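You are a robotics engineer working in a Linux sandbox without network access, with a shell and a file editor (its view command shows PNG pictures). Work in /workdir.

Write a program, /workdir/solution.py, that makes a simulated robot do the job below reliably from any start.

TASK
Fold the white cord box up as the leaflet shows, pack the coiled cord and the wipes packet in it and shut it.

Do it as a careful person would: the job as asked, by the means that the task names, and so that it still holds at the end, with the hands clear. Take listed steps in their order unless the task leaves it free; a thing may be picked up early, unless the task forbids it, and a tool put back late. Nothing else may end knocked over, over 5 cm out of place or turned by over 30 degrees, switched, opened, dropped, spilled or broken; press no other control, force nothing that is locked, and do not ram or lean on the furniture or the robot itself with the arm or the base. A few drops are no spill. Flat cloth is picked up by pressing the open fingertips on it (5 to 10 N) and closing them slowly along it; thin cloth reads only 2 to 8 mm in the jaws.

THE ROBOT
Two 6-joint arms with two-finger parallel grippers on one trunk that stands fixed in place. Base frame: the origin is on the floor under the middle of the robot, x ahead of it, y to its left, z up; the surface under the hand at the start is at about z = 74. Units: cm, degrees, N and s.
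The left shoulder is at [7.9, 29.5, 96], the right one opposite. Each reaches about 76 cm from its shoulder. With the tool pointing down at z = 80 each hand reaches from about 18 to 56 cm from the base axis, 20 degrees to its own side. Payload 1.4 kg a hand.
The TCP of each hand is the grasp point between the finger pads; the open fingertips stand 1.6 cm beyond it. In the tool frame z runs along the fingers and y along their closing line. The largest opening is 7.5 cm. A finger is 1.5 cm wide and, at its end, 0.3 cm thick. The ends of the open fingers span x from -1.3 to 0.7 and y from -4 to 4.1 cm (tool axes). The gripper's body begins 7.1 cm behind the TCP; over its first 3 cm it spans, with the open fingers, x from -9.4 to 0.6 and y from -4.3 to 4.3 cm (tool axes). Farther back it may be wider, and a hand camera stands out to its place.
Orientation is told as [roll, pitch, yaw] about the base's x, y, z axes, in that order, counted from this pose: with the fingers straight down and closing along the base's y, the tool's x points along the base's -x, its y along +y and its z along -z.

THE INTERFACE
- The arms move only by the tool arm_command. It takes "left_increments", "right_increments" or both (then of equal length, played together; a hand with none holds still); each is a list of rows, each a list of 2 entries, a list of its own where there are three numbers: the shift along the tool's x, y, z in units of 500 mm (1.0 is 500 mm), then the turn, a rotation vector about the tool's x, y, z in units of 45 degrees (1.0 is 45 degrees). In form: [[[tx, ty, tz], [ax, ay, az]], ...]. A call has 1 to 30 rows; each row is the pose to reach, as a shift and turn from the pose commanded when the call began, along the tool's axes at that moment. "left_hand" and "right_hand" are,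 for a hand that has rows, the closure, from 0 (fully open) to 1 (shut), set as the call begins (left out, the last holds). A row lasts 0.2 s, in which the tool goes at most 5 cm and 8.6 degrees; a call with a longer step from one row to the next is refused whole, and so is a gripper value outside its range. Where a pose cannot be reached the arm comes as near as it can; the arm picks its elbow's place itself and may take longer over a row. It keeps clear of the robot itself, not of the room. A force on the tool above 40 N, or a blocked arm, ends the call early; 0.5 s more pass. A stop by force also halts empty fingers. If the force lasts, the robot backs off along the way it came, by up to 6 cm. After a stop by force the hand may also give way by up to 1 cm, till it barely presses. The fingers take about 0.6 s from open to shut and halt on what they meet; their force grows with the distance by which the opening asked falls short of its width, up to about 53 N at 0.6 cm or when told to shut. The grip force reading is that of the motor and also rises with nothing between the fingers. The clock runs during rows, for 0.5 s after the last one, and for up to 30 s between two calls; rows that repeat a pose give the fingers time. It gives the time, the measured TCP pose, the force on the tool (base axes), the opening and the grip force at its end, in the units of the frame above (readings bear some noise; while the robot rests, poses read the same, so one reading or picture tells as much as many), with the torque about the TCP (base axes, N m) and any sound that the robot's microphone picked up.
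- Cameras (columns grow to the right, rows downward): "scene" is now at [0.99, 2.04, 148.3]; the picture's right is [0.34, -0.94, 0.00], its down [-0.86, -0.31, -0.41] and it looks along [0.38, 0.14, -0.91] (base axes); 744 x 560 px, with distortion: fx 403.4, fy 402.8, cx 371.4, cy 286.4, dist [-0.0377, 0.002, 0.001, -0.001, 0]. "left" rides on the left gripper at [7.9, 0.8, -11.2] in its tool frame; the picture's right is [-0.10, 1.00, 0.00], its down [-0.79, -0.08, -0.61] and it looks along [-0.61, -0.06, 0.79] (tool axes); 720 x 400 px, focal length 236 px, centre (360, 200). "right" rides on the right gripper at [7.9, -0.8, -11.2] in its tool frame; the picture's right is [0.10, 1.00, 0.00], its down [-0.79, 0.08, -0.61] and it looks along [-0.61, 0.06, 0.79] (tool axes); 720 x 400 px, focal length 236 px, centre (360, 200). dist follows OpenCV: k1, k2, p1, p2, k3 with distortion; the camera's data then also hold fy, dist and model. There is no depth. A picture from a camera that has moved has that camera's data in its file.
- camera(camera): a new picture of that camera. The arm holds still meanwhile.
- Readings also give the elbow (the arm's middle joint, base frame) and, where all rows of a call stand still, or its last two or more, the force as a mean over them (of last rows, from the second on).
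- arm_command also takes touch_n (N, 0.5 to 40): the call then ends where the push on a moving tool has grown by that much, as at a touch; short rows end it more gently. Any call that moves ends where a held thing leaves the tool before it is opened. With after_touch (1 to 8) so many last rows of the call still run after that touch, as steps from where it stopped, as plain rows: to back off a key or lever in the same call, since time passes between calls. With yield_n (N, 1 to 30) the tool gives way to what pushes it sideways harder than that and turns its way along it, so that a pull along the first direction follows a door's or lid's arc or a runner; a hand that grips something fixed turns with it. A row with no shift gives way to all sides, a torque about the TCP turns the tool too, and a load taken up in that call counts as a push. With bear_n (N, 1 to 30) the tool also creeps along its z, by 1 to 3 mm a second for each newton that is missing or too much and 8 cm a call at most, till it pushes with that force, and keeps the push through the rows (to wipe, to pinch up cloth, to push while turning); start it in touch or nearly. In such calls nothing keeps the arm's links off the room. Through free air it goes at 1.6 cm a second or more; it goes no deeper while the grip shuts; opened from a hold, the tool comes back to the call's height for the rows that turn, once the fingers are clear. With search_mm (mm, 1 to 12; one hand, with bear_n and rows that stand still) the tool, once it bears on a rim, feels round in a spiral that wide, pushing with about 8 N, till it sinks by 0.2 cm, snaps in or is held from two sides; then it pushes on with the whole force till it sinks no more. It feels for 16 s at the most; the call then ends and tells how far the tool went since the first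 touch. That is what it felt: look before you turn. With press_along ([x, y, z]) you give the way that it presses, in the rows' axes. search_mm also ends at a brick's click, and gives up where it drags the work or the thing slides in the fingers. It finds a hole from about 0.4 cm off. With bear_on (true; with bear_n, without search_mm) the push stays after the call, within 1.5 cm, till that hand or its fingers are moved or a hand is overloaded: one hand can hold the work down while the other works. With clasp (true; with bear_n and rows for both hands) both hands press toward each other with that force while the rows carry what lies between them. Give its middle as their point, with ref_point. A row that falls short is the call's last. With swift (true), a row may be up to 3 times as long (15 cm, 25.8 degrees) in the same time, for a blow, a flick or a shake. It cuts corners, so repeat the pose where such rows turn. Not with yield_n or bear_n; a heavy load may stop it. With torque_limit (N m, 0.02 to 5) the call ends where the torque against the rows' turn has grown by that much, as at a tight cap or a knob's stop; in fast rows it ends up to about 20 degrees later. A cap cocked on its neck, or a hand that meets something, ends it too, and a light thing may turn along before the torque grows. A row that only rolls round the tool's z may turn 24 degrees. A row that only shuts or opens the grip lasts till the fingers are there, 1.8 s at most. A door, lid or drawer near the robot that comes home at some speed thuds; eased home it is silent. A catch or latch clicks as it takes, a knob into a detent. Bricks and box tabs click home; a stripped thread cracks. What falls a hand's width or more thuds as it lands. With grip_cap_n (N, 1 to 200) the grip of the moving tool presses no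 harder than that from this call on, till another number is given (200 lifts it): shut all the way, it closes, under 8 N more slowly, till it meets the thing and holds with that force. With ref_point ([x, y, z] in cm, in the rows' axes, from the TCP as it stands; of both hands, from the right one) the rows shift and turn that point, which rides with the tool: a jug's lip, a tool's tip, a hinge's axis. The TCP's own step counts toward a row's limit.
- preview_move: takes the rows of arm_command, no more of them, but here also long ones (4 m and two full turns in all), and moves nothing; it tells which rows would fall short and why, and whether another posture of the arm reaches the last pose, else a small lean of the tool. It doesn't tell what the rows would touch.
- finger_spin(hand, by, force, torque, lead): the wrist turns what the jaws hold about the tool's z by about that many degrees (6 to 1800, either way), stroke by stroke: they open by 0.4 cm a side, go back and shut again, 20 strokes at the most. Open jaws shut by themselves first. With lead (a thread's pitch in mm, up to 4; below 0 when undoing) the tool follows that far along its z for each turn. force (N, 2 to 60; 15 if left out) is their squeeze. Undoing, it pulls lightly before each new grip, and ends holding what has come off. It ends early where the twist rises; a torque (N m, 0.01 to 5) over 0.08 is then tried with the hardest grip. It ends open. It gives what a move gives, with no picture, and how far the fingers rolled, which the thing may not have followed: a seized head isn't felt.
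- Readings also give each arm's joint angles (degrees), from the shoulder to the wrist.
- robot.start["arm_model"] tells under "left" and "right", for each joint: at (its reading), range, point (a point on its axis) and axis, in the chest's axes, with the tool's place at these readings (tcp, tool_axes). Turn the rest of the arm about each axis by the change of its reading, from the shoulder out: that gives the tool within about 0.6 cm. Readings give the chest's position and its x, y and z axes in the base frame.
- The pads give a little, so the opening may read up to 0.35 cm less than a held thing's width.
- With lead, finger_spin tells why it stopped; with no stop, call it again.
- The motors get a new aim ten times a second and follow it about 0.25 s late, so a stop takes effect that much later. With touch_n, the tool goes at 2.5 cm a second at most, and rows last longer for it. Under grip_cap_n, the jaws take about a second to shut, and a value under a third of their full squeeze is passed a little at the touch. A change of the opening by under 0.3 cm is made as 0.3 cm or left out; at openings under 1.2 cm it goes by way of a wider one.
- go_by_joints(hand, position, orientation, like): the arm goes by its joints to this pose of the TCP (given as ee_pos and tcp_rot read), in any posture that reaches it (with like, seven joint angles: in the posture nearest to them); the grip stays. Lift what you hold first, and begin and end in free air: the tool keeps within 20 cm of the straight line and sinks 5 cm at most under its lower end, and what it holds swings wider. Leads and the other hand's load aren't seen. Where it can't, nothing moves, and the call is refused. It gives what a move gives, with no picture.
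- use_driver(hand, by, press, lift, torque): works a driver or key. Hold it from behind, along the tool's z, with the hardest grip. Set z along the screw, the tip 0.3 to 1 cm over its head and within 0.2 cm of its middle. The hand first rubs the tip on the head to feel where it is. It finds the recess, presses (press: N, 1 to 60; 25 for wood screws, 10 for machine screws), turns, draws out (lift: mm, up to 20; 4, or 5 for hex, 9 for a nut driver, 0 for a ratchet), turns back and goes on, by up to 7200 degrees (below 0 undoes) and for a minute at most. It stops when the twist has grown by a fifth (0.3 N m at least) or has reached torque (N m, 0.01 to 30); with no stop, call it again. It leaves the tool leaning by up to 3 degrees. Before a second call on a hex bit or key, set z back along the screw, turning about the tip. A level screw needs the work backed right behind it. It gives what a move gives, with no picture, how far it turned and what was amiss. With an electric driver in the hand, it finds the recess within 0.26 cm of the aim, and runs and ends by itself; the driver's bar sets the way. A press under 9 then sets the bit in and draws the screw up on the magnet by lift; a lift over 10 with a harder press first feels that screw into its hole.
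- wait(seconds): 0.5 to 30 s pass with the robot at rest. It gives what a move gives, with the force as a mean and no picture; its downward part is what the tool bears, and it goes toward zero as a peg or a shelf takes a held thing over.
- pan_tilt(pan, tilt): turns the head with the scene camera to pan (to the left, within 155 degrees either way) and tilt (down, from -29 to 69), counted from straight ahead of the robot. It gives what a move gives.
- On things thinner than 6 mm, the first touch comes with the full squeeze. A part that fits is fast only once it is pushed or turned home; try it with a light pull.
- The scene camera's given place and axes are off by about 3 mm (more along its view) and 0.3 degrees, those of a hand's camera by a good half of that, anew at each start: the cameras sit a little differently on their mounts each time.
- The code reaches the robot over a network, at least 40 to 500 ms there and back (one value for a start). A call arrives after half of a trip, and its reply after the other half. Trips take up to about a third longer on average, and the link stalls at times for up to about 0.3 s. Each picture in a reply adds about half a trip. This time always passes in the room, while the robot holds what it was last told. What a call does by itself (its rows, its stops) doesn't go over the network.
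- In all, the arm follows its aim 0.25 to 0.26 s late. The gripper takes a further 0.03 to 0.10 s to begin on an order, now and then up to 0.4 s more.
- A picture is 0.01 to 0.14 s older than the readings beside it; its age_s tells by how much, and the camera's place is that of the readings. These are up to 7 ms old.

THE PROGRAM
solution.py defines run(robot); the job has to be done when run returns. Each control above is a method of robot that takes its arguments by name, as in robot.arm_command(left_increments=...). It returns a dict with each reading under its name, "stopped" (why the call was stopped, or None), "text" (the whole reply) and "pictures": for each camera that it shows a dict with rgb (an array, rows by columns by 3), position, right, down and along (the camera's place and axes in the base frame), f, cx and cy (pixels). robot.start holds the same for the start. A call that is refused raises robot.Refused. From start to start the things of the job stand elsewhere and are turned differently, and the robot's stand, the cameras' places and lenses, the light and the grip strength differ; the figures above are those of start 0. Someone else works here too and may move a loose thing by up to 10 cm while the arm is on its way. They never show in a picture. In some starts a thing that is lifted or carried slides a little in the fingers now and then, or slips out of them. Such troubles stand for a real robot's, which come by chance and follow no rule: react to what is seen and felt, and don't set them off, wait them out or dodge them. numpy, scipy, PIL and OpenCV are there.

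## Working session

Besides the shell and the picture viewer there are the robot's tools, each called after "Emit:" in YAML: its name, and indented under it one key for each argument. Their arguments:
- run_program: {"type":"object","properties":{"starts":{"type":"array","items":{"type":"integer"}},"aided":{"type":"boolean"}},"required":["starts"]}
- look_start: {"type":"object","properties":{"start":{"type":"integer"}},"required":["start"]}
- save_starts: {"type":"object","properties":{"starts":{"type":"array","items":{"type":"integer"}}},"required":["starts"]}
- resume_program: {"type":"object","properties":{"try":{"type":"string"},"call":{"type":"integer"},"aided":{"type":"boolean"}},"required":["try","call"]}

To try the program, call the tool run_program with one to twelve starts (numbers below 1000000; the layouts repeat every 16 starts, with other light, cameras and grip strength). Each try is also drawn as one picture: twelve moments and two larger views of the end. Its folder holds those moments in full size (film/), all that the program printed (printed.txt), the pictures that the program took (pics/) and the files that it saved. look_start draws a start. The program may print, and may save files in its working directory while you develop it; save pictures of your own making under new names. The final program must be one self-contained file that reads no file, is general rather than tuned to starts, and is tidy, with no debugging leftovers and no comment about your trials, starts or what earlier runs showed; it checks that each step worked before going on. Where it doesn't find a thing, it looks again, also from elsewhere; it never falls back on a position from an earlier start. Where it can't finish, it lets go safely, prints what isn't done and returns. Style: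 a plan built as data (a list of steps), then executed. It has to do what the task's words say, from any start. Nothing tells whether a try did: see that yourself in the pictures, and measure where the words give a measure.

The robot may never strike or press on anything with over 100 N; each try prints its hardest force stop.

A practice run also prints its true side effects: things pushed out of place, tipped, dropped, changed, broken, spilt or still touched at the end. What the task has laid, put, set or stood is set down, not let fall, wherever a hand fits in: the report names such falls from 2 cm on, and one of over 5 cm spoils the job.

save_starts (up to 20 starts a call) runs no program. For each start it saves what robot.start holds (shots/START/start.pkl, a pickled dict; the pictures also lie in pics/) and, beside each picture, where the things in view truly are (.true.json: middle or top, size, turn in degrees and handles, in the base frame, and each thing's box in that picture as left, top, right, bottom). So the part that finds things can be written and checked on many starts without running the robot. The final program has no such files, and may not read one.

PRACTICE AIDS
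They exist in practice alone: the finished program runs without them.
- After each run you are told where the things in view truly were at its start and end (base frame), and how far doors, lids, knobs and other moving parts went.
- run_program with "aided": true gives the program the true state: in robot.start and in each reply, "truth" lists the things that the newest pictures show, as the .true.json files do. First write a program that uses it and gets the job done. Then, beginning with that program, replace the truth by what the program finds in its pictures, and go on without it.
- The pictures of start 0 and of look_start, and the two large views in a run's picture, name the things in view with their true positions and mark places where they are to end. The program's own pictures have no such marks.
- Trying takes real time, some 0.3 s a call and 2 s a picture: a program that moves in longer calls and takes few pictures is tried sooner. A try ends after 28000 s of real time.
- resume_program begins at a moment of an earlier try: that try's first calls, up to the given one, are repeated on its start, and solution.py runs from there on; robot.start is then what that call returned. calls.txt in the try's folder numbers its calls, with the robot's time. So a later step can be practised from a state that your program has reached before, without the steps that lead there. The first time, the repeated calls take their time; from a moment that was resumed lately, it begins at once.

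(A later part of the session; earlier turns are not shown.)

```bash
cd /workdir && cat src/e_rig.py; awk '/==== step 11/,0' runs/086_start52/log.txt | cut -c1-190 | sed -n '76,260p' | grep -v 'aside:\|rise:' | cut -c1-180 | head -120
```

```text
# ---------------------------------------------------------------- both arms and the cameras

def finger_pose(tip, rotation, offset=(0, 0, 0)):
    """Tool pose that puts the fingertips' middle (plus an offset in tool axes) at a point."""
    return pose(np.asarray(tip, float) - rotation @ (np.array([0, 0, TIP]) + offset), rotation)


class Spot:
    """A pose of the real fingers, and the force that they exert there."""

    def __init__(self, tool, push=(0, 0, 0)):
        self.pose = tool
        self.push = np.asarray(push, float)


class Rig:
    """Moves the real fingers to poses in the room, and takes pictures."""

    def __init__(self, robot):
        self.robot = robot
        self.arms = {side: Arm(side, robot.start) for side in HANDS}
        self.target = {side: arm.true_pose() for side, arm in self.arms.items()}
        self.head = None
        self.camera_lift = 0.0
        self.clicks = 0
        self.berth = BERTH                  # grows while a step is tried again, if a hand has come too near
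        self.carrying = False               # whether it matters when a held thing leaves the jaws

    def take(self, reply):
        for arm in self.arms.values():
            arm.read(reply)
        return self.listen(reply)

    def listen(self, reply):
        self.clicks += sum(line.count("click") for line in re.findall(r"heard.*", reply["text"]))
        return reply

    def wait(self, seconds):
        self.take(self.robot.wait(seconds=seconds))

    def start_over(self):
        """Aim from where the hands are, with no push."""
        for side, arm in self.arms.items():
            arm.aim, arm.lead, arm.push = arm.q.copy(), np.zeros(6), np.zeros(3)
            self.target[side] = arm.true_pose()

    def go_home(self, side, position):
        """Go by the joints to a place in free air, fingers down. This sets the commanded pose anew after a move fell short."""
        self.take(self.robot.go_by_joints(hand=side, position=position.tolist(), orientation=[0, 0, 0], like=self.robot.start[side + "_joint angles"]))
        self.arms[side].command = pose(position, DOWN)
        self.start_over()

    def send(self, commands, grips=None, **options):
        """Play lists of nominal poses, one list a hand."""
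        count = max(len(rows) for rows in commands.values())
        rows = {side: poses + poses[-1:] * (count - len(poses)) for side, poses in commands.items()}
        last = {side: self.arms[side].command for side in rows}
        fine = {side: [] for side in rows}
        for i in range(count):
            parts = {side: between(last[side], rows[side][i], 4.8, 8.2) for side in rows}
            for side, part in parts.items():
                fine[side] += part + part[-1:] * (max(map(len, parts.values())) - len(part))
                last[side] = rows[side][i]
        while any(fine.values()):
            call = dict(options)
            for side, poses in fine.items():
                rows = [inverse(self.arms[side].command) @ row for row in poses[:30]]
                call[side + "_increments"] = [[(row[:3, 3] / 50).tolist(), (to_rotvec(row[:3, :3]) / 45).tolist()] for row in rows]
                if grips and side in grips:
                    call[side + "_hand"] = float(np.clip(1 - grips[side] / 7.5, 0, 1))
            reply = self.take(self.robot.arm_command(**call))
            for side, poses in fine.items():
                self.arms[side].command = poses[:30][-1]
            still = not np.round([call[side + "_increments"] for side in fine], 6).any()
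            stopped = reply["stopped"] or next(iter(re.findall(r".*out of reach.*", "" if still else reply["text"])), None)
            if not stopped:
                fine = {side: poses[30:] for side, poses in fine.items()}
                continue
            fine = {side: fine.get(side, [self.arms[side].command]) for side in (HANDS if reply["stopped"] else fine)}
            self.berth += 0.7 * ("robot's body" in stopped)
            for side in fine:
                self.arms[side].command = self.arms[side].reading
            if "left the tool" not in stopped or self.carrying:
                raise Failure("a move was cut short: " + stopped)
            row = int(re.search(r"row (\d+)", stopped).group(1))
            return self.send({side: poses[row - 1:] or poses[-1:] for side, poses in fine.items()}, grips, **options)

    def move(self, ways, grips=None, step=2.5, swing=6.0, rest=0, **options):
        """Take each hand through its list of spots. grips: opening in cm, set as the move begins."""
        commands = {}
        for side, way in ways.items():
            arm, last = self.arms[side], self.target[side]
            path, pushes = [], [arm.push]
            for spot in way:
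                part = between(last, spot.pose, step, swing)
                part += part[-1:] * (int(np.linalg.norm(spot.push - pushes[-1]) / 3) + 1 - len(part))
                path += part
                pushes += list(np.linspace(pushes[-1], spot.push, len(part) + 1)[1:])
                last = spot.pose
            commands[side] = arm.commands(path, pushes[1:])
            commands[side] += commands[side][-1:] * rest
            self.target[side] = last
        self.send(commands, grips, **options)

    def grip(self, side, opening, **options):
        """Open or shut the fingers, and wait till they have come to rest. Gives the opening reached."""
        arm = self.arms[side]
        for attempt in range(6):
            before = arm.width
            self.send({side: [arm.command] * 3}, {side: opening}, **options)
            if abs(arm.width - opening) < 0.35 or attempt and abs(arm.width - before) < 0.05:
                break
        return arm.width

    def settle(self, *sides, within=0.2):
        """In free air, nudge the joints till the fingertips are at their target."""
        for _ in range(5):
            off = [side for side in sides if np.linalg.norm(self.tip_error(side)) > within]
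            if not off:
                break
            self.send({side: [self.arms[side].correct()] * 2 for side in off})

    def press_to(self, side, tool, opening, limit, within=0.2):
        """Take the fingertips to a pose against the card's spring, pushing as hard as it takes, up to a limit."""
        arm = self.arms[side]
        self.move({side: [Spot(tool, arm.push)]}, {side: opening}, step=0.5)
        for _ in range(4):
            if np.linalg.norm(self.tip_error(side)) < within:
                break
            self.send({side: [arm.adapt(limit)] * 2})

    def tip_error(self, side):
        return apply(self.arms[side].true_pose(), (0, 0, TIP)) - apply(self.target[side], (0, 0, TIP))

    def scene_view(self, head):
        if head != self.head:
            self.take(self.robot.pan_tilt(pan=head[0], tilt=head[1]))
            self.wait(0.5)
            self.head = head
        view = View(self.listen(self.robot.camera(camera="scene"))["pictures"]["scene"])
        view.pose = up(self.camera_lift) @ view.pose
        return view

    def hand_view(self, side):
        self.wait(0.5)
        arm, view = self.arms[side], View(self.listen(self.robot.camera(camera=side))["pictures"][side])
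        view.pose = arm.seen_pose(arm.q, arm.play, arm.error) @ inverse(arm.reading) @ view.pose
        return view

    def sight(self, side, box, angles):
        """Learn where a hand really is from its picture of the card. Tells if the picture served."""
        arm, view = self.arms[side], self.hand_view(side)
        guess = arm.seen_pose(arm.q, arm.play, arm.error)
        mount, outline = inverse(guess) @ view.pose, Outline(box, angles, view.pose[:3, 3])
        points = outline.points(box, angles)
        points = points[:, view.inside(view.project(points[0])) & ~outline.ridge]
        ridge = np.zeros(points.shape[1], bool)

        def fit(start):
            def draw(x):
                return view.project(points, start @ small_pose(x) @ mount)
            x, covariance = fit_edges(view, draw, ridge, np.array([4, 4, 4, 1, 1, 1.0]), (30, 20, 10, 5, 3, 2, 2))
            return *support(view, draw(x), ridge), start @ small_pose(x), covariance
        if len(ridge) < 60:
            return False
        starts = product((0, -4, 4), (0, -4, 4), *[(0,)] * 4) if len(arm.sightings) < 2 else [np.zeros(6)]
        borne, belied, seen, covariance = max((fit(guess @ small_pose(start)) for start in starts), key=lambda f: f[0] - f[1])
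        if borne < max(50, 8 * belied, 0.4 * len(ridge)):
            return False
        covariance = 4 * covariance + np.diag([0.12, 0.12, 0.12, 0.05, 0.05, 0.05]) ** 2
        arm.sightings.append((arm.q, arm.play, seen, np.linalg.cholesky(np.linalg.inv(covariance)).T))
        arm.learn()
        return True
365 LOC 33.8 -0.2 y88.5 Ls81 Rs81 Lf85 Rf84 Lb89 Rb90 F57 T80 I97 || Ls82 Rs82 Lf89 Rf88 Lb90 Rb91 F54 T59 I35 | 33.6 0.1 74.2 y88.6 t0 C(47.4 40.8 74.8 y70 t0) W(52.7 -22.1 74.8 y
366 roll_front_wall:1184>hold>hold_at_once:1004  l(-2.2 0.6 1.8) e(-0.7 0.4 -0.2) p(0 0 0) w0.00 | Ls82 Rs82 Lf89 Rf88 Lb90 Rb91 F54 T59 I35 | 33.6 0.1 74.2 y88.6 t0
367 roll_front_wall:1184>hold>hold_at_once:1005  l(-2.1 0.7 -0.2) e(-0.6 0.5 -0.5) p(0 0 -20) w0.00 | Ls82 Rs82 Lf89 Rf88 Lb90 Rb88 F54 T59 I35 | 33.6 0.1 74.1 y88.6 t0
368 LOC 33.8 -0.2 y88.5 Ls81 Rs81 Lf86 Rf84 Lb88 Rb90 F57 T80 I97 || Ls82 Rs82 Lf89 Rf88 Lb90 Rb88 F54 T59 I35 | 33.6 0.1 74.1 y88.6 t0 W(52.7 -22.1 74.8 y-180 t0)
369 close_front:1213>roll_front_wall:1185  r(-0.8 17.2 7.3) e(-0.8 0.2 0.0) p(0 0 0) w5.83 | Ls82 Rs82 Lf89 Rf88 Lb90 Rb88 F54 T59 I35 | 33.6 0.1 74.1 y88.6 t0
370 roll_front_wall:1186>roll_over_ears>press_wall:1124  r(-0.1 5.6 6.7) e(-0.1 0.0 -0.1) p(0 0 0) w5.83 | Ls82 Rs82 Lf89 Rf88 Lb90 Rb88 F54 T59 I35 | 33.6 0.1 74.1 y88.6 t0
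371 roll_front_wall:1186>roll_over_ears>press_wall:1124  r(-0.1 5.2 5.8) e(-0.1 0.0 -0.1) p(0 0 0) w5.83 | Ls82 Rs82 Lf89 Rf88 Lb90 Rb88 F54 T59 I35 | 33.6 0.1 74.1 y88.6 t0
372 roll_front_wall:1186>roll_over_ears>press_wall:1124  r(0.1 5.7 5.5) e(0.1 0.0 0.0) p(0 0 0) w5.83 | Ls82 Rs82 Lf89 Rf88 Lb90 Rb88 F54 T59 I35 | 33.6 0.1 74.1 y88.6 t0
373 roll_front_wall:1186>roll_over_ears>press_wall:1124  r(0.1 6.4 5.1) e(0.1 0.0 -0.1) p(0 0 0) w5.83 | Ls82 Rs82 Lf89 Rf88 Lb90 Rb88 F54 T59 I35 | 33.6 0.1 74.1 y88.6 t0
374 roll_front_wall:1186>roll_over_ears>press_wall:1124  r(0.1 7.3 4.9) e(0.1 0.1 -0.1) p(0 0 0) w5.83 | Ls82 Rs82 Lf89 Rf88 Lb90 Rb88 F54 T59 I35 | 33.6 0.1 74.1 y88.6 t0
375 roll_front_wall:1186>roll_over_ears>press_wall:1124  r(0.0 8.0 4.5) e(0.0 0.1 -0.1) p(0 0 0) w5.83 | Ls82 Rs82 Lf89 Rf88 Lb90 Rb88 F50 T58 I35 | 33.6 0.1 74.1 y88.6 t0
377 close_front:1213>roll_front_wall>roll_over_ears:1152  r(-0.1 7.4 7.4) e(-0.1 0.2 -0.1) p(0 0 0) w5.83 | Ls82 Rs82 Lf89 Rf88 Lb90 Rb88 F46 T52 I31 | 33.6 0.1 74.1 y88.6 t0
378 roll_front_wall:1186>roll_over_ears>press_wall:1124  r(-0.1 6.4 6.3) e(-0.1 0.1 -0.1) p(0 0 0) w5.83 | Ls82 Rs82 Lf89 Rf88 Lb90 Rb88 F46 T52 I31 | 33.6 0.1 74.1 y88.6 t0
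379 roll_front_wall:1186>roll_over_ears>press_wall:1124  r(-0.0 5.9 5.1) e(-0.0 0.1 -0.0) p(0 0 0) w5.83 | Ls82 Rs82 Lf89 Rf88 Lb90 Rb88 F46 T52 I31 | 33.6 0.1 74.1 y88.6 t0
380 roll_front_wall:1186>roll_over_ears>press_wall:1124  r(-0.1 6.1 4.3) e(-0.1 0.4 0.2) p(0 0 0) w5.83 | Ls82 Rs82 Lf89 Rf88 Lb90 Rb88 F44 T56 I31 | 33.6 0.1 74.1 y88.6 t0
381 roll_front_wall:1186>roll_over_ears>press_wall:1124  r(-0.1 6.1 4.1) e(-0.1 0.4 0.0) p(0 -1 -1) w5.83 | Ls82 Rs82 Lf89 Rf88 Lb90 Rb88 F42 T64 I31 | 33.6 0.1 74.1 y88.6 t0
382 roll_front_wall:1186>roll_over_ears>press_wall:1124  r(-0.1 5.9 4.1) e(-0.1 0.2 -0.0) p(-0 -2 -2) w5.85 | Ls82 Rs82 Lf89 Rf88 Lb90 Rb88 F42 T69 I32 | 33.6 0.1 74.1 y88.6 t0
383 roll_over_ears:1154>press_inner_wall_down>press_wall:1124  r(-0.1 6.1 4.1) e(-0.1 1.3 0.8) p(-0 -2 -2) w4.09 | Ls82 Rs82 Lf93 Rf92 Lb90 Rb88 F48 T79 I32 | 33.6 0.1 74.1 y88.6 t
384 roll_over_ears:1154>press_inner_wall_down>press_wall:1124  r(-0.1 6.0 4.0) e(-0.1 1.2 0.7) p(-0 -5 -8) w4.11 | Ls82 Rs82 Lf92 Rf91 Lb90 Rb88 F47 T83 I28 | 33.6 0.1 74.1 y88.6 t
385 roll_over_ears:1154>press_inner_wall_down>press_wall:1124  r(-0.1 6.3 3.5) e(-0.1 1.5 0.2) p(-0 -8 -13) w4.14 | Ls84 Rs85 Lf90 Rf89 Lb90 Rb88 F40 T92 I23 | 33.6 0.1 74.1 y88.6 
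386 roll_over_ears:1154>press_inner_wall_down>press_wall:1124  r(-0.1 6.6 3.0) e(-0.1 1.8 -0.3) p(-1 -11 -13) w4.17 | Ls88 Rs89 Lf89 Rf88 Lb90 Rb88 F32 T99 I22 | 33.6 0.1 74.1 y88.
   SHORT 387 time: 669.7 / left_ee_pos: [31.48, 0.8, 76.06] / left_tcp_rot: [-33.6, 1.5, 2.2] / left_ft_force: [3.0, -0.4, 18.4] / left_ft_torque: [-0.11, 0.07, 0.01] / left_grippe
387 roll_over_ears:1154>press_inner_wall_down>press_wall:1124  r(-0.1 6.6 2.9) e(-0.1 1.8 -0.4) p(-1 -14 -11) w4.17 | Ls90 Rs90 Lf90 Rf89 Lb90 Rb88 F31 T101 I22 | 33.6 0.1 74.1 y88
## Could not roll the front wall over the ears till its tabs click: a move was cut short: right hand out of reach, approached as far as the arm can: row 1 (row 1: the arm would mee
388 let_go:1631  l(-1.8 0.4 0.2) e(0.3 -0.3 0.5) p(0 0 0) w0.00 r(-0.1 6.6 2.9) e(-0.0 0.0 0.0) p(0 0 0) w4.15 | Ls90 Rs90 Lf90 Rf89 Lb90 Rb88 F31 T101 I22 | 33.6 0.1 74.1 y88.4 t0
389 let_go:1644>withdraw>retreat:957  l(-1.5 4.0 5.8) e(0.5 -0.3 0.0) p(0 0 0) w0.00 | Ls82 Rs82 Lf89 Rf87 Lb90 Rb88 F37 T57 I32 | 33.6 8.3 74.2 y91.2 t0
390 let_go:1643  r(0.9 -1.0 2.8) e(0.9 -7.6 -0.2) p(0 0 0) w7.46 | Ls82 Rs82 Lf89 Rf87 Lb90 Rb88 F39 T57 I32 | 33.6 8.3 74.2 y91.2 t0
391 let_go:1644>withdraw>retreat:957  r(0.6 0.6 8.8) e(0.7 -5.9 -1.1) p(0 0 0) w7.46 | Ls82 Rs82 Lf89 Rf87 Lb90 Rb88 F39 T57 I32 | 33.6 8.3 74.2 y91.2 t0
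==== end 11 False Ls82 Lb90 Rb88 | 33.6 8.3 74.2 y91.4 t0 W(52.7 -22.1 74.8 y-180 t0)
##   at call 395 Ls82 Lb90 Rb88 | 33.6 8.3 74.2 y91.4 t0
==== step 11 roll the front wall over the ears till its tabs click call 395 t 1302
396 LOC 33.8 8.1 y91.0 Ls82 Rs81 Lf95 Rf81 Lb88 Rb85 F42 T56 I32 || Lb90 Rb88 | 33.6 8.3 74.2 y90.9 t0 C(47.4 40.8 74.8 y70 t0) W(52.7 -22.1 74.8 y-180 t0)
397 slide_box:1505>take_wall>approach:988  r(8.4 -0.3 7.8) e(-0.1 -0.3 -0.4) p(0 0 0) w3.46 | Ls82 Rs82 Lf89 Rf87 Lb90 Rb88 F39 T57 I32 | 33.6 8.3 74.2 y91.2 t0
398 LOC 33.7 8.1 y91.0 Ls82 Rs82 Lf95 Rf81 Lb88 Rb86 F42 T56 I32 || Ls82 Rs82 Lf89 Rf87 Lb90 Rb88 F39 T57 I32 | 33.6 8.3 74.2 y91.2 t0 C(47.4 40.8 74.8 y70 t0)
399 arrange:1456>slide_box>take_wall:1011  r(8.1 0.1 2.1) e(-0.5 0.1 -0.0) p(0 0 0) w3.46 | Ls82 Rs82 Lf89 Rf87 Lb90 Rb88 F39 T57 I32 | 33.6 8.3 74.2 y91.2 t0
400 arrange:1456>slide_box>take_wall:1012  r(8.8 -0.2 2.0) e(0.3 -0.2 -0.1) p(0 0 0) w3.46 | Ls82 Rs82 Lf89 Rf87 Lb90 Rb88 F39 T57 I32 | 33.6 8.3 74.2 y91.2 t0
401 arrange:1456>slide_box>take_wall:1012  r(8.7 -0.4 2.4) e(0.1 -0.4 0.2) p(0 0 0) w3.46 | Ls82 Rs82 Lf89 Rf87 Lb90 Rb88 F39 T57 I32 | 33.6 8.3 74.2 y91.2 t0
402 arrange:1456>slide_box>take_wall:1012  r(8.5 0.1 2.0) e(-0.1 0.1 -0.1) p(0 0 0) w3.46 | Ls82 Rs82 Lf89 Rf87 Lb90 Rb88 F39 T57 I32 | 33.6 8.3 74.2 y91.2 t0
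403 arrange:1456>slide_box>take_wall:1013  r(8.3 0.3 1.8) e(-0.2 0.3 -0.3) p(0 0 0) w0.21 | Ls82 Rs86 Lf89 Rf87 Lb90 Rb88 F40 T57 I32 | 33.2 8.3 74.1 y91.0 t0
404 arrange:1456>slide_box:1506  r(8.5 9.3 2.1) e(-0.2 0.1 -0.4) p(0 0 0) w0.20 | Ls82 Rs85 Lf89 Rf87 Lb90 Rb88 F40 T57 I32 | 33.6 -0.4 74.2 y89.8 t1
405 arrange:1456>slide_box:1507  r(8.4 9.4 1.8) e(-0.3 0.2 -0.3) p(0 0 0) w0.20 | Ls82 Rs86 Lf89 Rf87 Lb90 Rb88 F40 T57 I32 | 33.6 -0.5 74.2 y90.0 t0
406 arrange:1456>slide_box:1508  r(8.5 9.4 1.7) e(-0.2 0.1 -0.4) p(0 0 0) w3.00 | Ls82 Rs82 Lf89 Rf87 Lb90 Rb88 F40 T57 I32 | 33.6 -0.5 74.2 y90.0 t0
409 LOC 33.8 -0.8 y89.9 Ls81 Rs81 Lf100 Rf78 Lb88 Rb87 F42 T57 I31 || F40 T57 I32 | 33.6 -0.5 74.2 y90.0 t0 C(47.4 40.8 74.8 y70 t0) W(52.7 -22.1 74.8 y-180 t0)
410 roll_front_wall:1184>hold>approach:988  l(-2.3 1.1 7.6) e(-0.8 0.9 -0.4) p(0 0 0) w0.00 | Ls82 Rs82 Lf89 Rf87 Lb90 Rb88 F40 T57 I32 | 33.6 -0.5 74.2 y90.0 t0
411 LOC 33.8 -0.8 y89.9 Ls81 Rs81 Lf100 Rf79 Lb88 Rb87 F41 T64 I25 || Ls82 Rs82 Lf89 Rf87 Lb90 Rb88 F40 T57 I32 | 33.6 -0.5 74.2 y90.0 t0 C(47.4 40.8 74.8 y70 t0) W(52.7 -22.1 74.8
412 roll_front_wall:1184>hold>hold_at_once:1004  l(-2.3 0.7 1.7) e(-0.8 0.5 -0.3) p(0 0 0) w0.00 | Ls82 Rs82 Lf89 Rf87 Lb90 Rb88 F40 T57 I32 | 33.6 -0.5 74.2 y90.0 t0
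413 roll_front_wall:1184>hold>hold_at_once:1005  l(-2.2 0.8 -0.2) e(-0.7 0.6 -0.5) p(0 0 -20) w0.00 | Ls82 Rs82 Lf89 Rf87 Lb90 Rb86 F40 T57 I32 | 33.6 -0.5 74.1 y90.0 t0
414 LOC 33.8 -0.8 y89.9 Ls81 Rs81 Lf100 Rf79 Lb86 Rb87 F41 T63 I26 || Ls82 Rs82 Lf89 Rf87 Lb90 Rb86 F40 T57 I32 | 33.6 -0.5 74.1 y90.0 t0 W(52.7 -22.1 74.8 y-180 t0)
415 close_front:1213>roll_front_wall:1185  r(-1.0 17.2 7.3) e(-1.0 0.2 -0.0) p(0 0 0) w5.80 | Ls82 Rs82 Lf89 Rf87 Lb90 Rb86 F40 T57 I32 | 33.6 -0.5 74.1 y90.0 t0
416 roll_front_wall:1186>roll_over_ears>press_wall:1124  r(-0.1 5.7 6.7) e(-0.1 0.1 -0.0) p(0 0 0) w5.80 | Ls82 Rs82 Lf89 Rf87 Lb90 Rb86 F51 T60 I34 | 33.6 -0.5 74.1 y90.0 t0
417 roll_front_wall:1186>roll_over_ears>press_wall:1124  r(-0.1 5.2 5.9) e(-0.1 0.1 -0.1) p(0 0 0) w5.80 | Ls82 Rs82 Lf89 Rf87 Lb90 Rb86 F51 T60 I34 | 33.6 -0.5 74.1 y90.0 t0
418 roll_front_wall:1186>roll_over_ears>press_wall:1124  r(0.1 5.7 5.6) e(0.1 0.0 0.1) p(0 0 0) w5.80 | Ls82 Rs82 Lf89 Rf87 Lb90 Rb86 F51 T60 I34 | 33.6 -0.5 74.1 y90.0 t0
419 roll_front_wall:1186>roll_over_ears>press_wall:1124  r(-0.1 6.5 5.1) e(-0.1 0.1 -0.1) p(0 0 0) w5.80 | Ls82 Rs82 Lf89 Rf87 Lb90 Rb86 F51 T60 I34 | 33.6 -0.5 74.1 y90.0 t0
420 roll_front_wall:1186>roll_over_ears>press_wall:1124  r(0.0 7.3 4.9) e(0.0 0.1 -0.0) p(0 0 0) w5.80 | Ls82 Rs82 Lf89 Rf87 Lb90 Rb86 F51 T60 I34 | 33.6 -0.5 74.1 y90.0 t0
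421 roll_front_wall:1186>roll_over_ears>press_wall:1124  r(0.0 7.9 4.5) e(0.0 0.0 -0.1) p(0 0 0) w5.80 | Ls82 Rs82 Lf89 Rf87 Lb90 Rb86 F50 T60 I34 | 33.6 -0.5 74.1 y90.0 t0
423 close_front:1213>roll_front_wall>roll_over_ears:1152  r(-0.2 7.3 7.3) e(-0.2 0.1 -0.2) p(0 0 0) w5.80 | Ls82 Rs82 Lf89 Rf87 Lb90 Rb86 F45 T54 I32 | 33.6 -0.5 74.1 y90.0 t0
424 roll_front_wall:1186>roll_over_ears>press_wall:1124  r(-0.2 6.2 6.3) e(-0.2 -0.0 -0.1) p(0 0 0) w5.80 | Ls82 Rs82 Lf89 Rf87 Lb90 Rb86 F45 T54 I32 | 33.6 -0.5 74.1 y90.0 t0
425 roll_front_wall:1186>roll_over_ears>press_wall:1124  r(-0.2 5.9 5.1) e(-0.2 0.1 -0.1) p(0 0 0) w5.80 | Ls82 Rs82 Lf89 Rf87 Lb90 Rb86 F45 T54 I32 | 33.6 -0.5 74.1 y90.0 t0
426 roll_front_wall:1186>roll_over_ears>press_wall:1124  r(-0.1 6.0 4.3) e(-0.1 0.3 0.2) p(0 0 0) w5.80 | Ls82 Rs82 Lf89 Rf87 Lb90 Rb86 F40 T61 I32 | 33.6 -0.5 74.1 y90.0 t0
427 roll_front_wall:1186>roll_over_ears>press_wall:1124  r(-0.1 5.9 4.2) e(-0.1 0.3 0.1) p(0 -1 -1) w5.82 | Ls82 Rs82 Lf89 Rf87 Lb90 Rb86 F38 T66 I34 | 33.6 -0.5 74.1 y90.0 t0
428 roll_over_ears:1154>press_inner_wall_down>press_wall:1124  r(-0.0 6.1 4.1) e(-0.0 1.3 0.8) p(0 -1 -1) w4.06 | Ls82 Rs82 Lf90 Rf89 Lb90 Rb86 F43 T77 I36 | 33.6 -0.5 74.1 y90.0 t
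429 roll_over_ears:1154>press_inner_wall_down>press_wall:1124  r(-0.1 6.2 3.7) e(-0.1 1.4 0.4) p(-0 -4 -8) w4.08 | Ls84 Rs84 Lf90 Rf88 Lb90 Rb86 F39 T84 I32 | 33.6 -0.5 74.1 y90.0 
430 roll_over_ears:1154>press_inner_wall_down>press_wall:1124  r(-0.1 6.4 3.2) e(-0.1 1.6 -0.1) p(-1 -7 -10) w4.09 | Ls89 Rs90 Lf90 Rf89 Lb90 Rb86 F33 T93 I31 | 33.6 -0.5 74.1 y90.
431 roll_over_ears:1154>press_inner_wall_down>press_wall:1124  r(-0.0 6.3 3.4) e(-0.0 1.5 0.1) p(-1 -10 -10) w4.11 | Ls89 Rs90 Lf91 Rf90 Lb90 Rb86 F33 T94 I31 | 33.6 -0.5 74.1 y90.
   SHORT 432 time: 750.4 / left_ee_pos: [31.3, 0.21, 76.09] / left_tcp_rot: [-33.4, 1.8, 3.5] / left_ft_force: [2.5, -0.2, 18.1] / left_ft_torque: [-0.1, 0.01, -0.02] / left_grippe
432 roll_over_ears:1154>press_inner_wall_down>press_wall:1124  r(-0.0 6.3 3.4) e(-0.0 1.4 0.1) p(-1 -13 -10) w4.11 | Ls89 Rs90 Lf92 Rf90 Lb90 Rb86 F33 T94 I31 | 33.6 -0.5 74.1 y90.
## Could not roll the front wall over the ears till its tabs click: a move was cut short: right hand out of reach, approached as far as the arm can: row 1 (row 1: the arm would mee
   SHORT 433 time: 751.2 / left_ee_pos: [31.34, 0.22, 76.13] / left_tcp_rot: [-33.4, 1.8, 3.6] / left_ft_force: [1.5, -0.3, 17.1] / left_ft_torque: [-0.07, -0.03, -0.02] / left_gri
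433 let_go:1631  l(-2.1 0.8 -0.2) e(0.0 0.0 0.0) p(0 0 0) w0.00 r(-0.0 6.3 3.4) e(0.0 0.0 0.0) p(0 0 0) w4.11 | Ls89 Rs90 Lf92 Rf91 Lb90 Rb86 F34 T94 I31 | 33.6 -0.5 74.1 y90.0 t0
## Could not let go: a move was cut short: left hand out of reach, approached as far as the arm can: row 1 (row 1: the arm would meet the other arm; short by 2.4 cm and 5.0 degrees
434 let_go:1644>withdraw>retreat:957  l(-5.4 8.2 1.8) e(-3.3 4.0 -4.0) p(0 0 0) w0.00 | Ls89 Rs89 Lf92 Rf90 Lb85 Rb86 F31 T87 I39 | 33.6 5.1 74.2 y92.7 t0
435 let_go:1643  r(0.5 0.1 4.2) e(0.5 -6.2 0.8) p(0 0 0) w7.50 | Ls82 Rs82 Lf92 Rf89 Lb85 Rb86 F24 T75 I39 | 33.6 5.1 74.2 y92.7 t0
436 let_go:1644>withdraw>retreat:957  r(1.1 1.1 10.5) e(1.2 -5.1 0.1) p(0 0 0) w7.50 | Ls82 Rs82 Lf92 Rf89 Lb85 Rb86 F39 T60 I36 | 33.6 5.1 74.2 y92.7 t0
==== end 11 False Lb85 Rb86 T60 | 33.6 5.1 74.2 y92.7 t0 W(52.7 -22.1 74.8 y-180 t0)
##   at call 440 Lb85 Rb86 T60 | 33.6 5.1 74.2 y92.7 t0
==== step 11 roll the front wall over the ears till its tabs click call 440 t 1389
441 LOC 33.8 4.9 y92.8 Ls81 Rs82 Lf100 Rf79 Lb83 Rb83 F39 T67 I29 || Lb85 Rb86 | 33.6 5.1 74.2 y92.7 t0 C(47.4 40.8 74.8 y70 t0) W(52.7 -22.1 74.8 y-180 t0)
442 slide_box:1505>take_wall>approach:988  r(8.3 -0.3 7.9) e(-0.2 -0.3 -0.2) p(0 0 0) w3.49 | Ls82 Rs82 Lf92 Rf89 Lb85 Rb86 F39 T60 I36 | 33.6 5.1 74.2 y92.7 t0
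443 LOC 33.7 4.9 y92.7 Ls82 Rs82 Lf100 Rf79 Lb83 Rb83 F41 T59 I35 || Ls82 Rs82 Lf92 Rf89 Lb85 Rb86 F39 T60 I36 | 33.6 5.1 74.2 y92.7 t0 C(47.4 40.8 74.8 y70 t0)
444 arrange:1456>slide_box>take_wall:1011  r(8.2 -0.2 2.0) e(-0.4 -0.2 -0.1) p(0 0 0) w3.49 | Ls82 Rs82 Lf92 Rf89 Lb85 Rb86 F39 T60 I36 | 33.6 5.1 74.2 y92.7 t0
445 arrange:1456>slide_box>take_wall:1012  r(8.6 -0.0 2.0) e(0.1 -0.0 -0.2) p(0 0 0) w3.49 | Ls82 Rs82 Lf92 Rf89 Lb85 Rb86 F39 T60 I36 | 33.6 5.1 74.2 y92.7 t0
446 arrange:1456>slide_box>take_wall:1013  r(8.6 -0.1 2.0) e(0.1 -0.1 -0.2) p(0 0 0) w0.20 | Ls82 Rs86 Lf92 Rf89 Lb85 Rb86 F39 T59 I35 | 33.5 5.2 74.2 y92.6 t0
447 arrange:1456>slide_box:1506  r(8.3 6.4 2.0) e(-0.3 0.1 -0.4) p(0 0 0) w0.20 | Ls82 Rs85 Lf92 Rf89 Lb85 Rb86 F39 T59 I35 | 33.5 -0.8 74.2 y90.0 t0
448 arrange:1456>slide_box:1507  r(8.2 6.4 1.8) e(-0.3 0.1 -0.3) p(0 0 0) w0.20 | Ls82 Rs86 Lf92 Rf89 Lb85 Rb86 F39 T59 I35 | 33.6 -0.8 74.2 y90.2 t0
449 arrange:1456>slide_box:1508  r(8.3 6.3 1.8) e(-0.2 0.1 -0.4) p(0 0 0) w3.00 | Ls82 Rs82 Lf92 Rf89 Lb85 Rb86 F39 T59 I35 | 33.6 -0.8 74.2 y90.2 t0
452 LOC 33.7 -1.1 y90.0 Ls81 Rs81 Lf100 Rf82 Lb83 Rb84 F40 T67 I28 || F39 T59 I35 | 33.6 -0.8 74.2 y90.0 t0 C(47.4 40.8 74.8 y70 t0) W(52.7 -22.1 74.8 y-180 t0)
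453 roll_front_wall:1184>hold>approach:988  l(-2.2 1.2 7.4) e(-0.7 1.0 -0.6) p(0 0 0) w0.00 | Ls82 Rs82 Lf92 Rf89 Lb85 Rb86 F39 T59 I35 | 33.6 -0.8 74.2 y90.2 t0
454 LOC 33.7 -1.1 y90.0 Ls81 Rs81 Lf100 Rf81 Lb83 Rb84 F40 T67 I27 || Ls82 Rs82 Lf92 Rf89 Lb85 Rb86 F39 T59 I35 | 33.6 -0.8 74.2 y90.2 t0 C(47.4 40.8 74.8 y70 t0) W(52.7 -22.1 74.8
455 roll_front_wall:1184>hold>hold_at_once:1004  l(-2.2 0.7 1.7) e(-0.7 0.5 -0.3) p(0 0 0) w0.00 | Ls82 Rs82 Lf92 Rf89 Lb85 Rb86 F39 T59 I35 | 33.6 -0.8 74.2 y90.2 t0
456 roll_front_wall:1184>hold>hold_at_once:1005  l(-2.3 0.9 -0.2) e(-0.8 0.7 -0.5) p(0 0 -20) w0.00 | Ls82 Rs82 Lf92 Rf89 Lb85 Rb84 F39 T59 I35 | 33.6 -0.8 74.1 y90.2 t0
457 LOC 33.7 -1.1 y90.0 Ls81 Rs81 Lf100 Rf81 Lb81 Rb84 F40 T67 I28 || Ls82 Rs82 Lf92 Rf89 Lb85 Rb84 F39 T59 I35 | 33.6 -0.8 74.1 y90.2 t0 W(52.7 -22.1 74.8 y-180 t0)
458 close_front:1213>roll_front_wall:1185  r(-0.8 17.1 7.1) e(-0.8 0.1 -0.2) p(0 0 0) w5.80 | Ls82 Rs82 Lf92 Rf89 Lb85 Rb84 F39 T59 I35 | 33.6 -0.8 74.1 y90.2 t0
459 roll_front_wall:1186>roll_over_ears>press_wall:1124  r(-0.1 5.6 6.7) e(-0.1 0.0 -0.0) p(0 0 0) w5.80 | Ls82 Rs82 Lf92 Rf89 Lb85 Rb84 F39 T59 I35 | 33.6 -0.8 74.1 y90.2 t0
460 roll_front_wall:1186>roll_over_ears>press_wall:1124  r(-0.2 5.1 5.9) e(-0.2 -0.0 -0.1) p(0 0 0) w5.80 | Ls82 Rs82 Lf92 Rf89 Lb85 Rb84 F39 T59 I35 | 33.6 -0.8 74.1 y90.2 t0
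461 roll_front_wall:1186>roll_over_ears>press_wall:1124  r(-0.0 5.8 5.4) e(-0.0 0.1 -0.1) p(0 0 0) w5.80 | Ls82 Rs82 Lf92 Rf89 Lb85 Rb84 F39 T59 I35 | 33.6 -0.8 74.1 y90.2 t0
462 roll_front_wall:1186>roll_over_ears>press_wall:1124  r(0.0 6.5 5.2) e(0.0 0.1 -0.0) p(0 0 0) w5.80 | Ls82 Rs82 Lf92 Rf89 Lb85 Rb84 F39 T59 I35 | 33.6 -0.8 74.1 y90.2 t0
463 roll_front_wall:1186>roll_over_ears>press_wall:1124  r(-0.1 7.3 4.9) e(-0.1 0.1 -0.0) p(0 0 0) w5.80 | Ls82 Rs82 Lf92 Rf89 Lb85 Rb84 F39 T59 I35 | 33.6 -0.8 74.1 y90.2 t0
464 roll_front_wall:1186>roll_over_ears>press_wall:1124  r(-0.1 8.0 4.6) e(-0.1 0.0 -0.0) p(0 0 0) w5.80 | Ls82 Rs82 Lf92 Rf89 Lb85 Rb84 F39 T59 I35 | 33.6 -0.8 74.1 y90.2 t0
466 close_front:1213>roll_front_wall>roll_over_ears:1152  r(-0.2 7.3 7.2) e(-0.2 0.1 -0.2) p(0 0 0) w5.80 | Ls82 Rs82 Lf92 Rf89 Lb85 Rb84 F39 T59 I35 | 33.5 -0.8 74.1 y90.2 t0
467 roll_front_wall:1186>roll_over_ears>press_wall:1124  r(-0.0 6.4 6.3) e(-0.0 0.2 -0.1) p(0 0 0) w5.80 | Ls82 Rs82 Lf92 Rf89 Lb85 Rb84 F39 T59 I35 | 33.5 -0.8 74.1 y90.2 t0
468 roll_front_wall:1186>roll_over_ears>press_wall:1124  r(0.0 5.9 5.1) e(0.0 0.1 0.0) p(0 0 0) w5.80 | Ls82 Rs82 Lf92 Rf89 Lb85 Rb84 F39 T59 I35 | 33.5 -0.8 74.1 y90.2 t0
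469 roll_front_wall:1186>roll_over_ears>press_wall:1124  r(-0.0 6.0 4.3) e(-0.0 0.3 0.2) p(0 0 0) w5.80 | Ls82 Rs82 Lf92 Rf89 Lb85 Rb84 F36 T62 I35 | 33.5 -0.8 74.1 y90.2 t0
470 roll_front_wall:1186>roll_over_ears>press_wall:1124  r(-0.0 5.9 4.2) e(-0.0 0.2 0.1) p(-0 -1 -2) w5.80 | Ls82 Rs82 Lf92 Rf89 Lb85 Rb84 F34 T68 I36 | 33.5 -0.8 74.1 y90.2 t0
471 roll_over_ears:1154>press_inner_wall_down>press_wall:1124  r(-0.0 6.0 4.0) e(-0.0 1.2 0.7) p(-0 -1 -2) w4.05 | Ls82 Rs83 Lf93 Rf91 Lb85 Rb84 F39 T78 I39 | 33.5 -0.8 74.1 y90.0 
472 roll_over_ears:1154>press_inner_wall_down>press_wall:1124  r(-0.1 6.2 3.5) e(-0.1 1.4 0.2) p(-0 -4 -8) w4.06 | Ls86 Rs87 Lf93 Rf91 Lb85 Rb84 F33 T86 I37 | 33.5 -0.8 74.1 y90.0 
473 roll_over_ears:1154>press_inner_wall_down>press_wall:1124  r(-0.0 6.2 3.3) e(-0.0 1.3 0.0) p(-1 -7 -10) w4.09 | Ls88 Rs89 Lf94 Rf91 Lb85 Rb84 F31 T91 I34 | 33.5 -0.8 74.1 y90.0
474 roll_over_ears:1154>press_inner_wall_down>press_wall:1124  r(-0.0 6.1 3.3) e(-0.0 1.3 0.0) p(-1 -9 -10) w4.11 | Ls88 Rs89 Lf94 Rf91 Lb85 Rb84 F31 T93 I33 | 33.5 -0.8 74.1 y90.0
475 roll_over_ears:1154>press_inner_wall_down>press_wall:1124  r(-0.0 6.0 3.3) e(-0.0 1.2 0.0) p(-2 -12 -11) w4.12 | Ls88 Rs89 Lf94 Rf92 Lb85 Rb84 F30 T94 I31 | 33.5 -0.8 74.1 y90.
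476 roll_over_ears:1154>press_inner_wall_down>press_wall:1124  r(-0.1 6.1 3.2) e(-0.1 1.1 0.7) p(-2 -12 -11) w3.83 | Ls88 Rs89 Lf96 Rf94 Lb85 Rb84 F30 T99 I26 | 33.5 -0.8 74.1 y90.
477 roll_over_ears:1154>press_inner_wall_down>press_wall:1124  r(-0.1 6.1 3.1) e(-0.1 1.1 0.6) p(-1 -13 -12) w3.85 | Ls88 Rs90 Lf93 Rf91 Lb85 Rb84 F29 T103 I22 | 33.5 -0.8 74.1 y90
478 roll_over_ears:1154>press_inner_wall_down>press_wall:1124  r(-0.1 6.3 2.7) e(-0.1 1.4 0.2) p(-1 -13 -12) w3.85 | Ls90 Rs92 Lf90 Rf87 Lb85 Rb84 F23 T108 I20 | 33.5 -0.7 74.1 y90
479 roll_over_ears:1154>press_inner_wall_down>press_wall:1124  r(-0.1 6.3 2.7) e(-0.1 1.3 0.2) p(-2 -13 -12) w3.84 | Ls90 Rs92 Lf90 Rf87 Lb85 Rb84 F22 T108 I20 | 33.5 -0.7 74.1 y90
480 roll_over_ears:1154>press_inner_wall_down>press_wall:1124  r(-0.1 6.3 2.7) e(-0.1 1.3 0.2) p(-2 -14 -11) w3.84 | Ls90 Rs92 Lf90 Rf87 Lb85 Rb84 F22 T108 I20 | 33.5 -0.7 74.1 y90
481 roll_over_ears:1154>press_inner_wall_down>press_wall:1124  r(-0.1 6.7 2.4) e(-0.1 1.4 0.5) p(-2 -14 -11) w3.38 | Ls82 Rs92 Lf91 Rf88 Lb85 Rb84 F18 T112 I18 | 33.5 -0.7 74.1 y90
482 roll_over_ears:1154>press_inner_wall_down>press_wall:1124  r(-0.1 6.6 2.4) e(-0.1 1.4 0.5) p(-2 -14 -11) w3.38 | Ls82 Rs92 Lf91 Rf88 Lb85 Rb84 F18 T112 I18 | 33.5 -0.7 74.1 y90
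483 roll_over_ears:1154>press_inner_wall_down>press_wall:1124  r(-0.1 6.6 2.3) e(-0.1 1.4 0.5) p(-2 -14 -11) w3.38 | Ls82 Rs92 Lf91 Rf88 Lb85 Rb84 F18 T113 I17 | 33.5 -0.7 74.1 y90
484 roll_over_ears:1154>press_inner_wall_down>press_wall:1124  r(-0.1 6.6 2.3) e(-0.1 1.4 0.4) p(-2 -14 -11) w3.38 | Ls82 Rs92 Lf91 Rf88 Lb85 Rb84 F17 T115 I15 | 33.5 -0.7 74.1 y90
485 roll_over_ears:1154>press_inner_wall_down>press_wall:1124  r(-0.9 0.7 0.6) e(-0.9 -4.6 -1.3) p(-2 -14 -11) w3.23 | Ls80 Rs82 Lf98 Rf114 Lb85 Rb84 F23 T84 I37 | 33.5 -0.7 74.1 y
486 roll_over_ears:1154>press_inner_wall_down>press_wall:1124  r(-0.7 0.5 0.6) e(-0.7 -5.1 -0.9) p(-2 -14 -11) w2.58 | Ls80 Rs82 Lf92 Rf118 Lb85 Rb84 F25 T68 I35 | 33.5 -0.7 74.1 y
487 roll_over_ears:1154>press_inner_wall_down>press_wall:1124  r(0.2 4.5 0.7) e(0.2 -1.1 -0.8) p(-0 -2 -4) w2.59 | Ls80 Rs81 Lf92 Rf90 Lb85 Rb83 F20 T60 I32 | 33.5 -0.7 74.1 y90.0 
```

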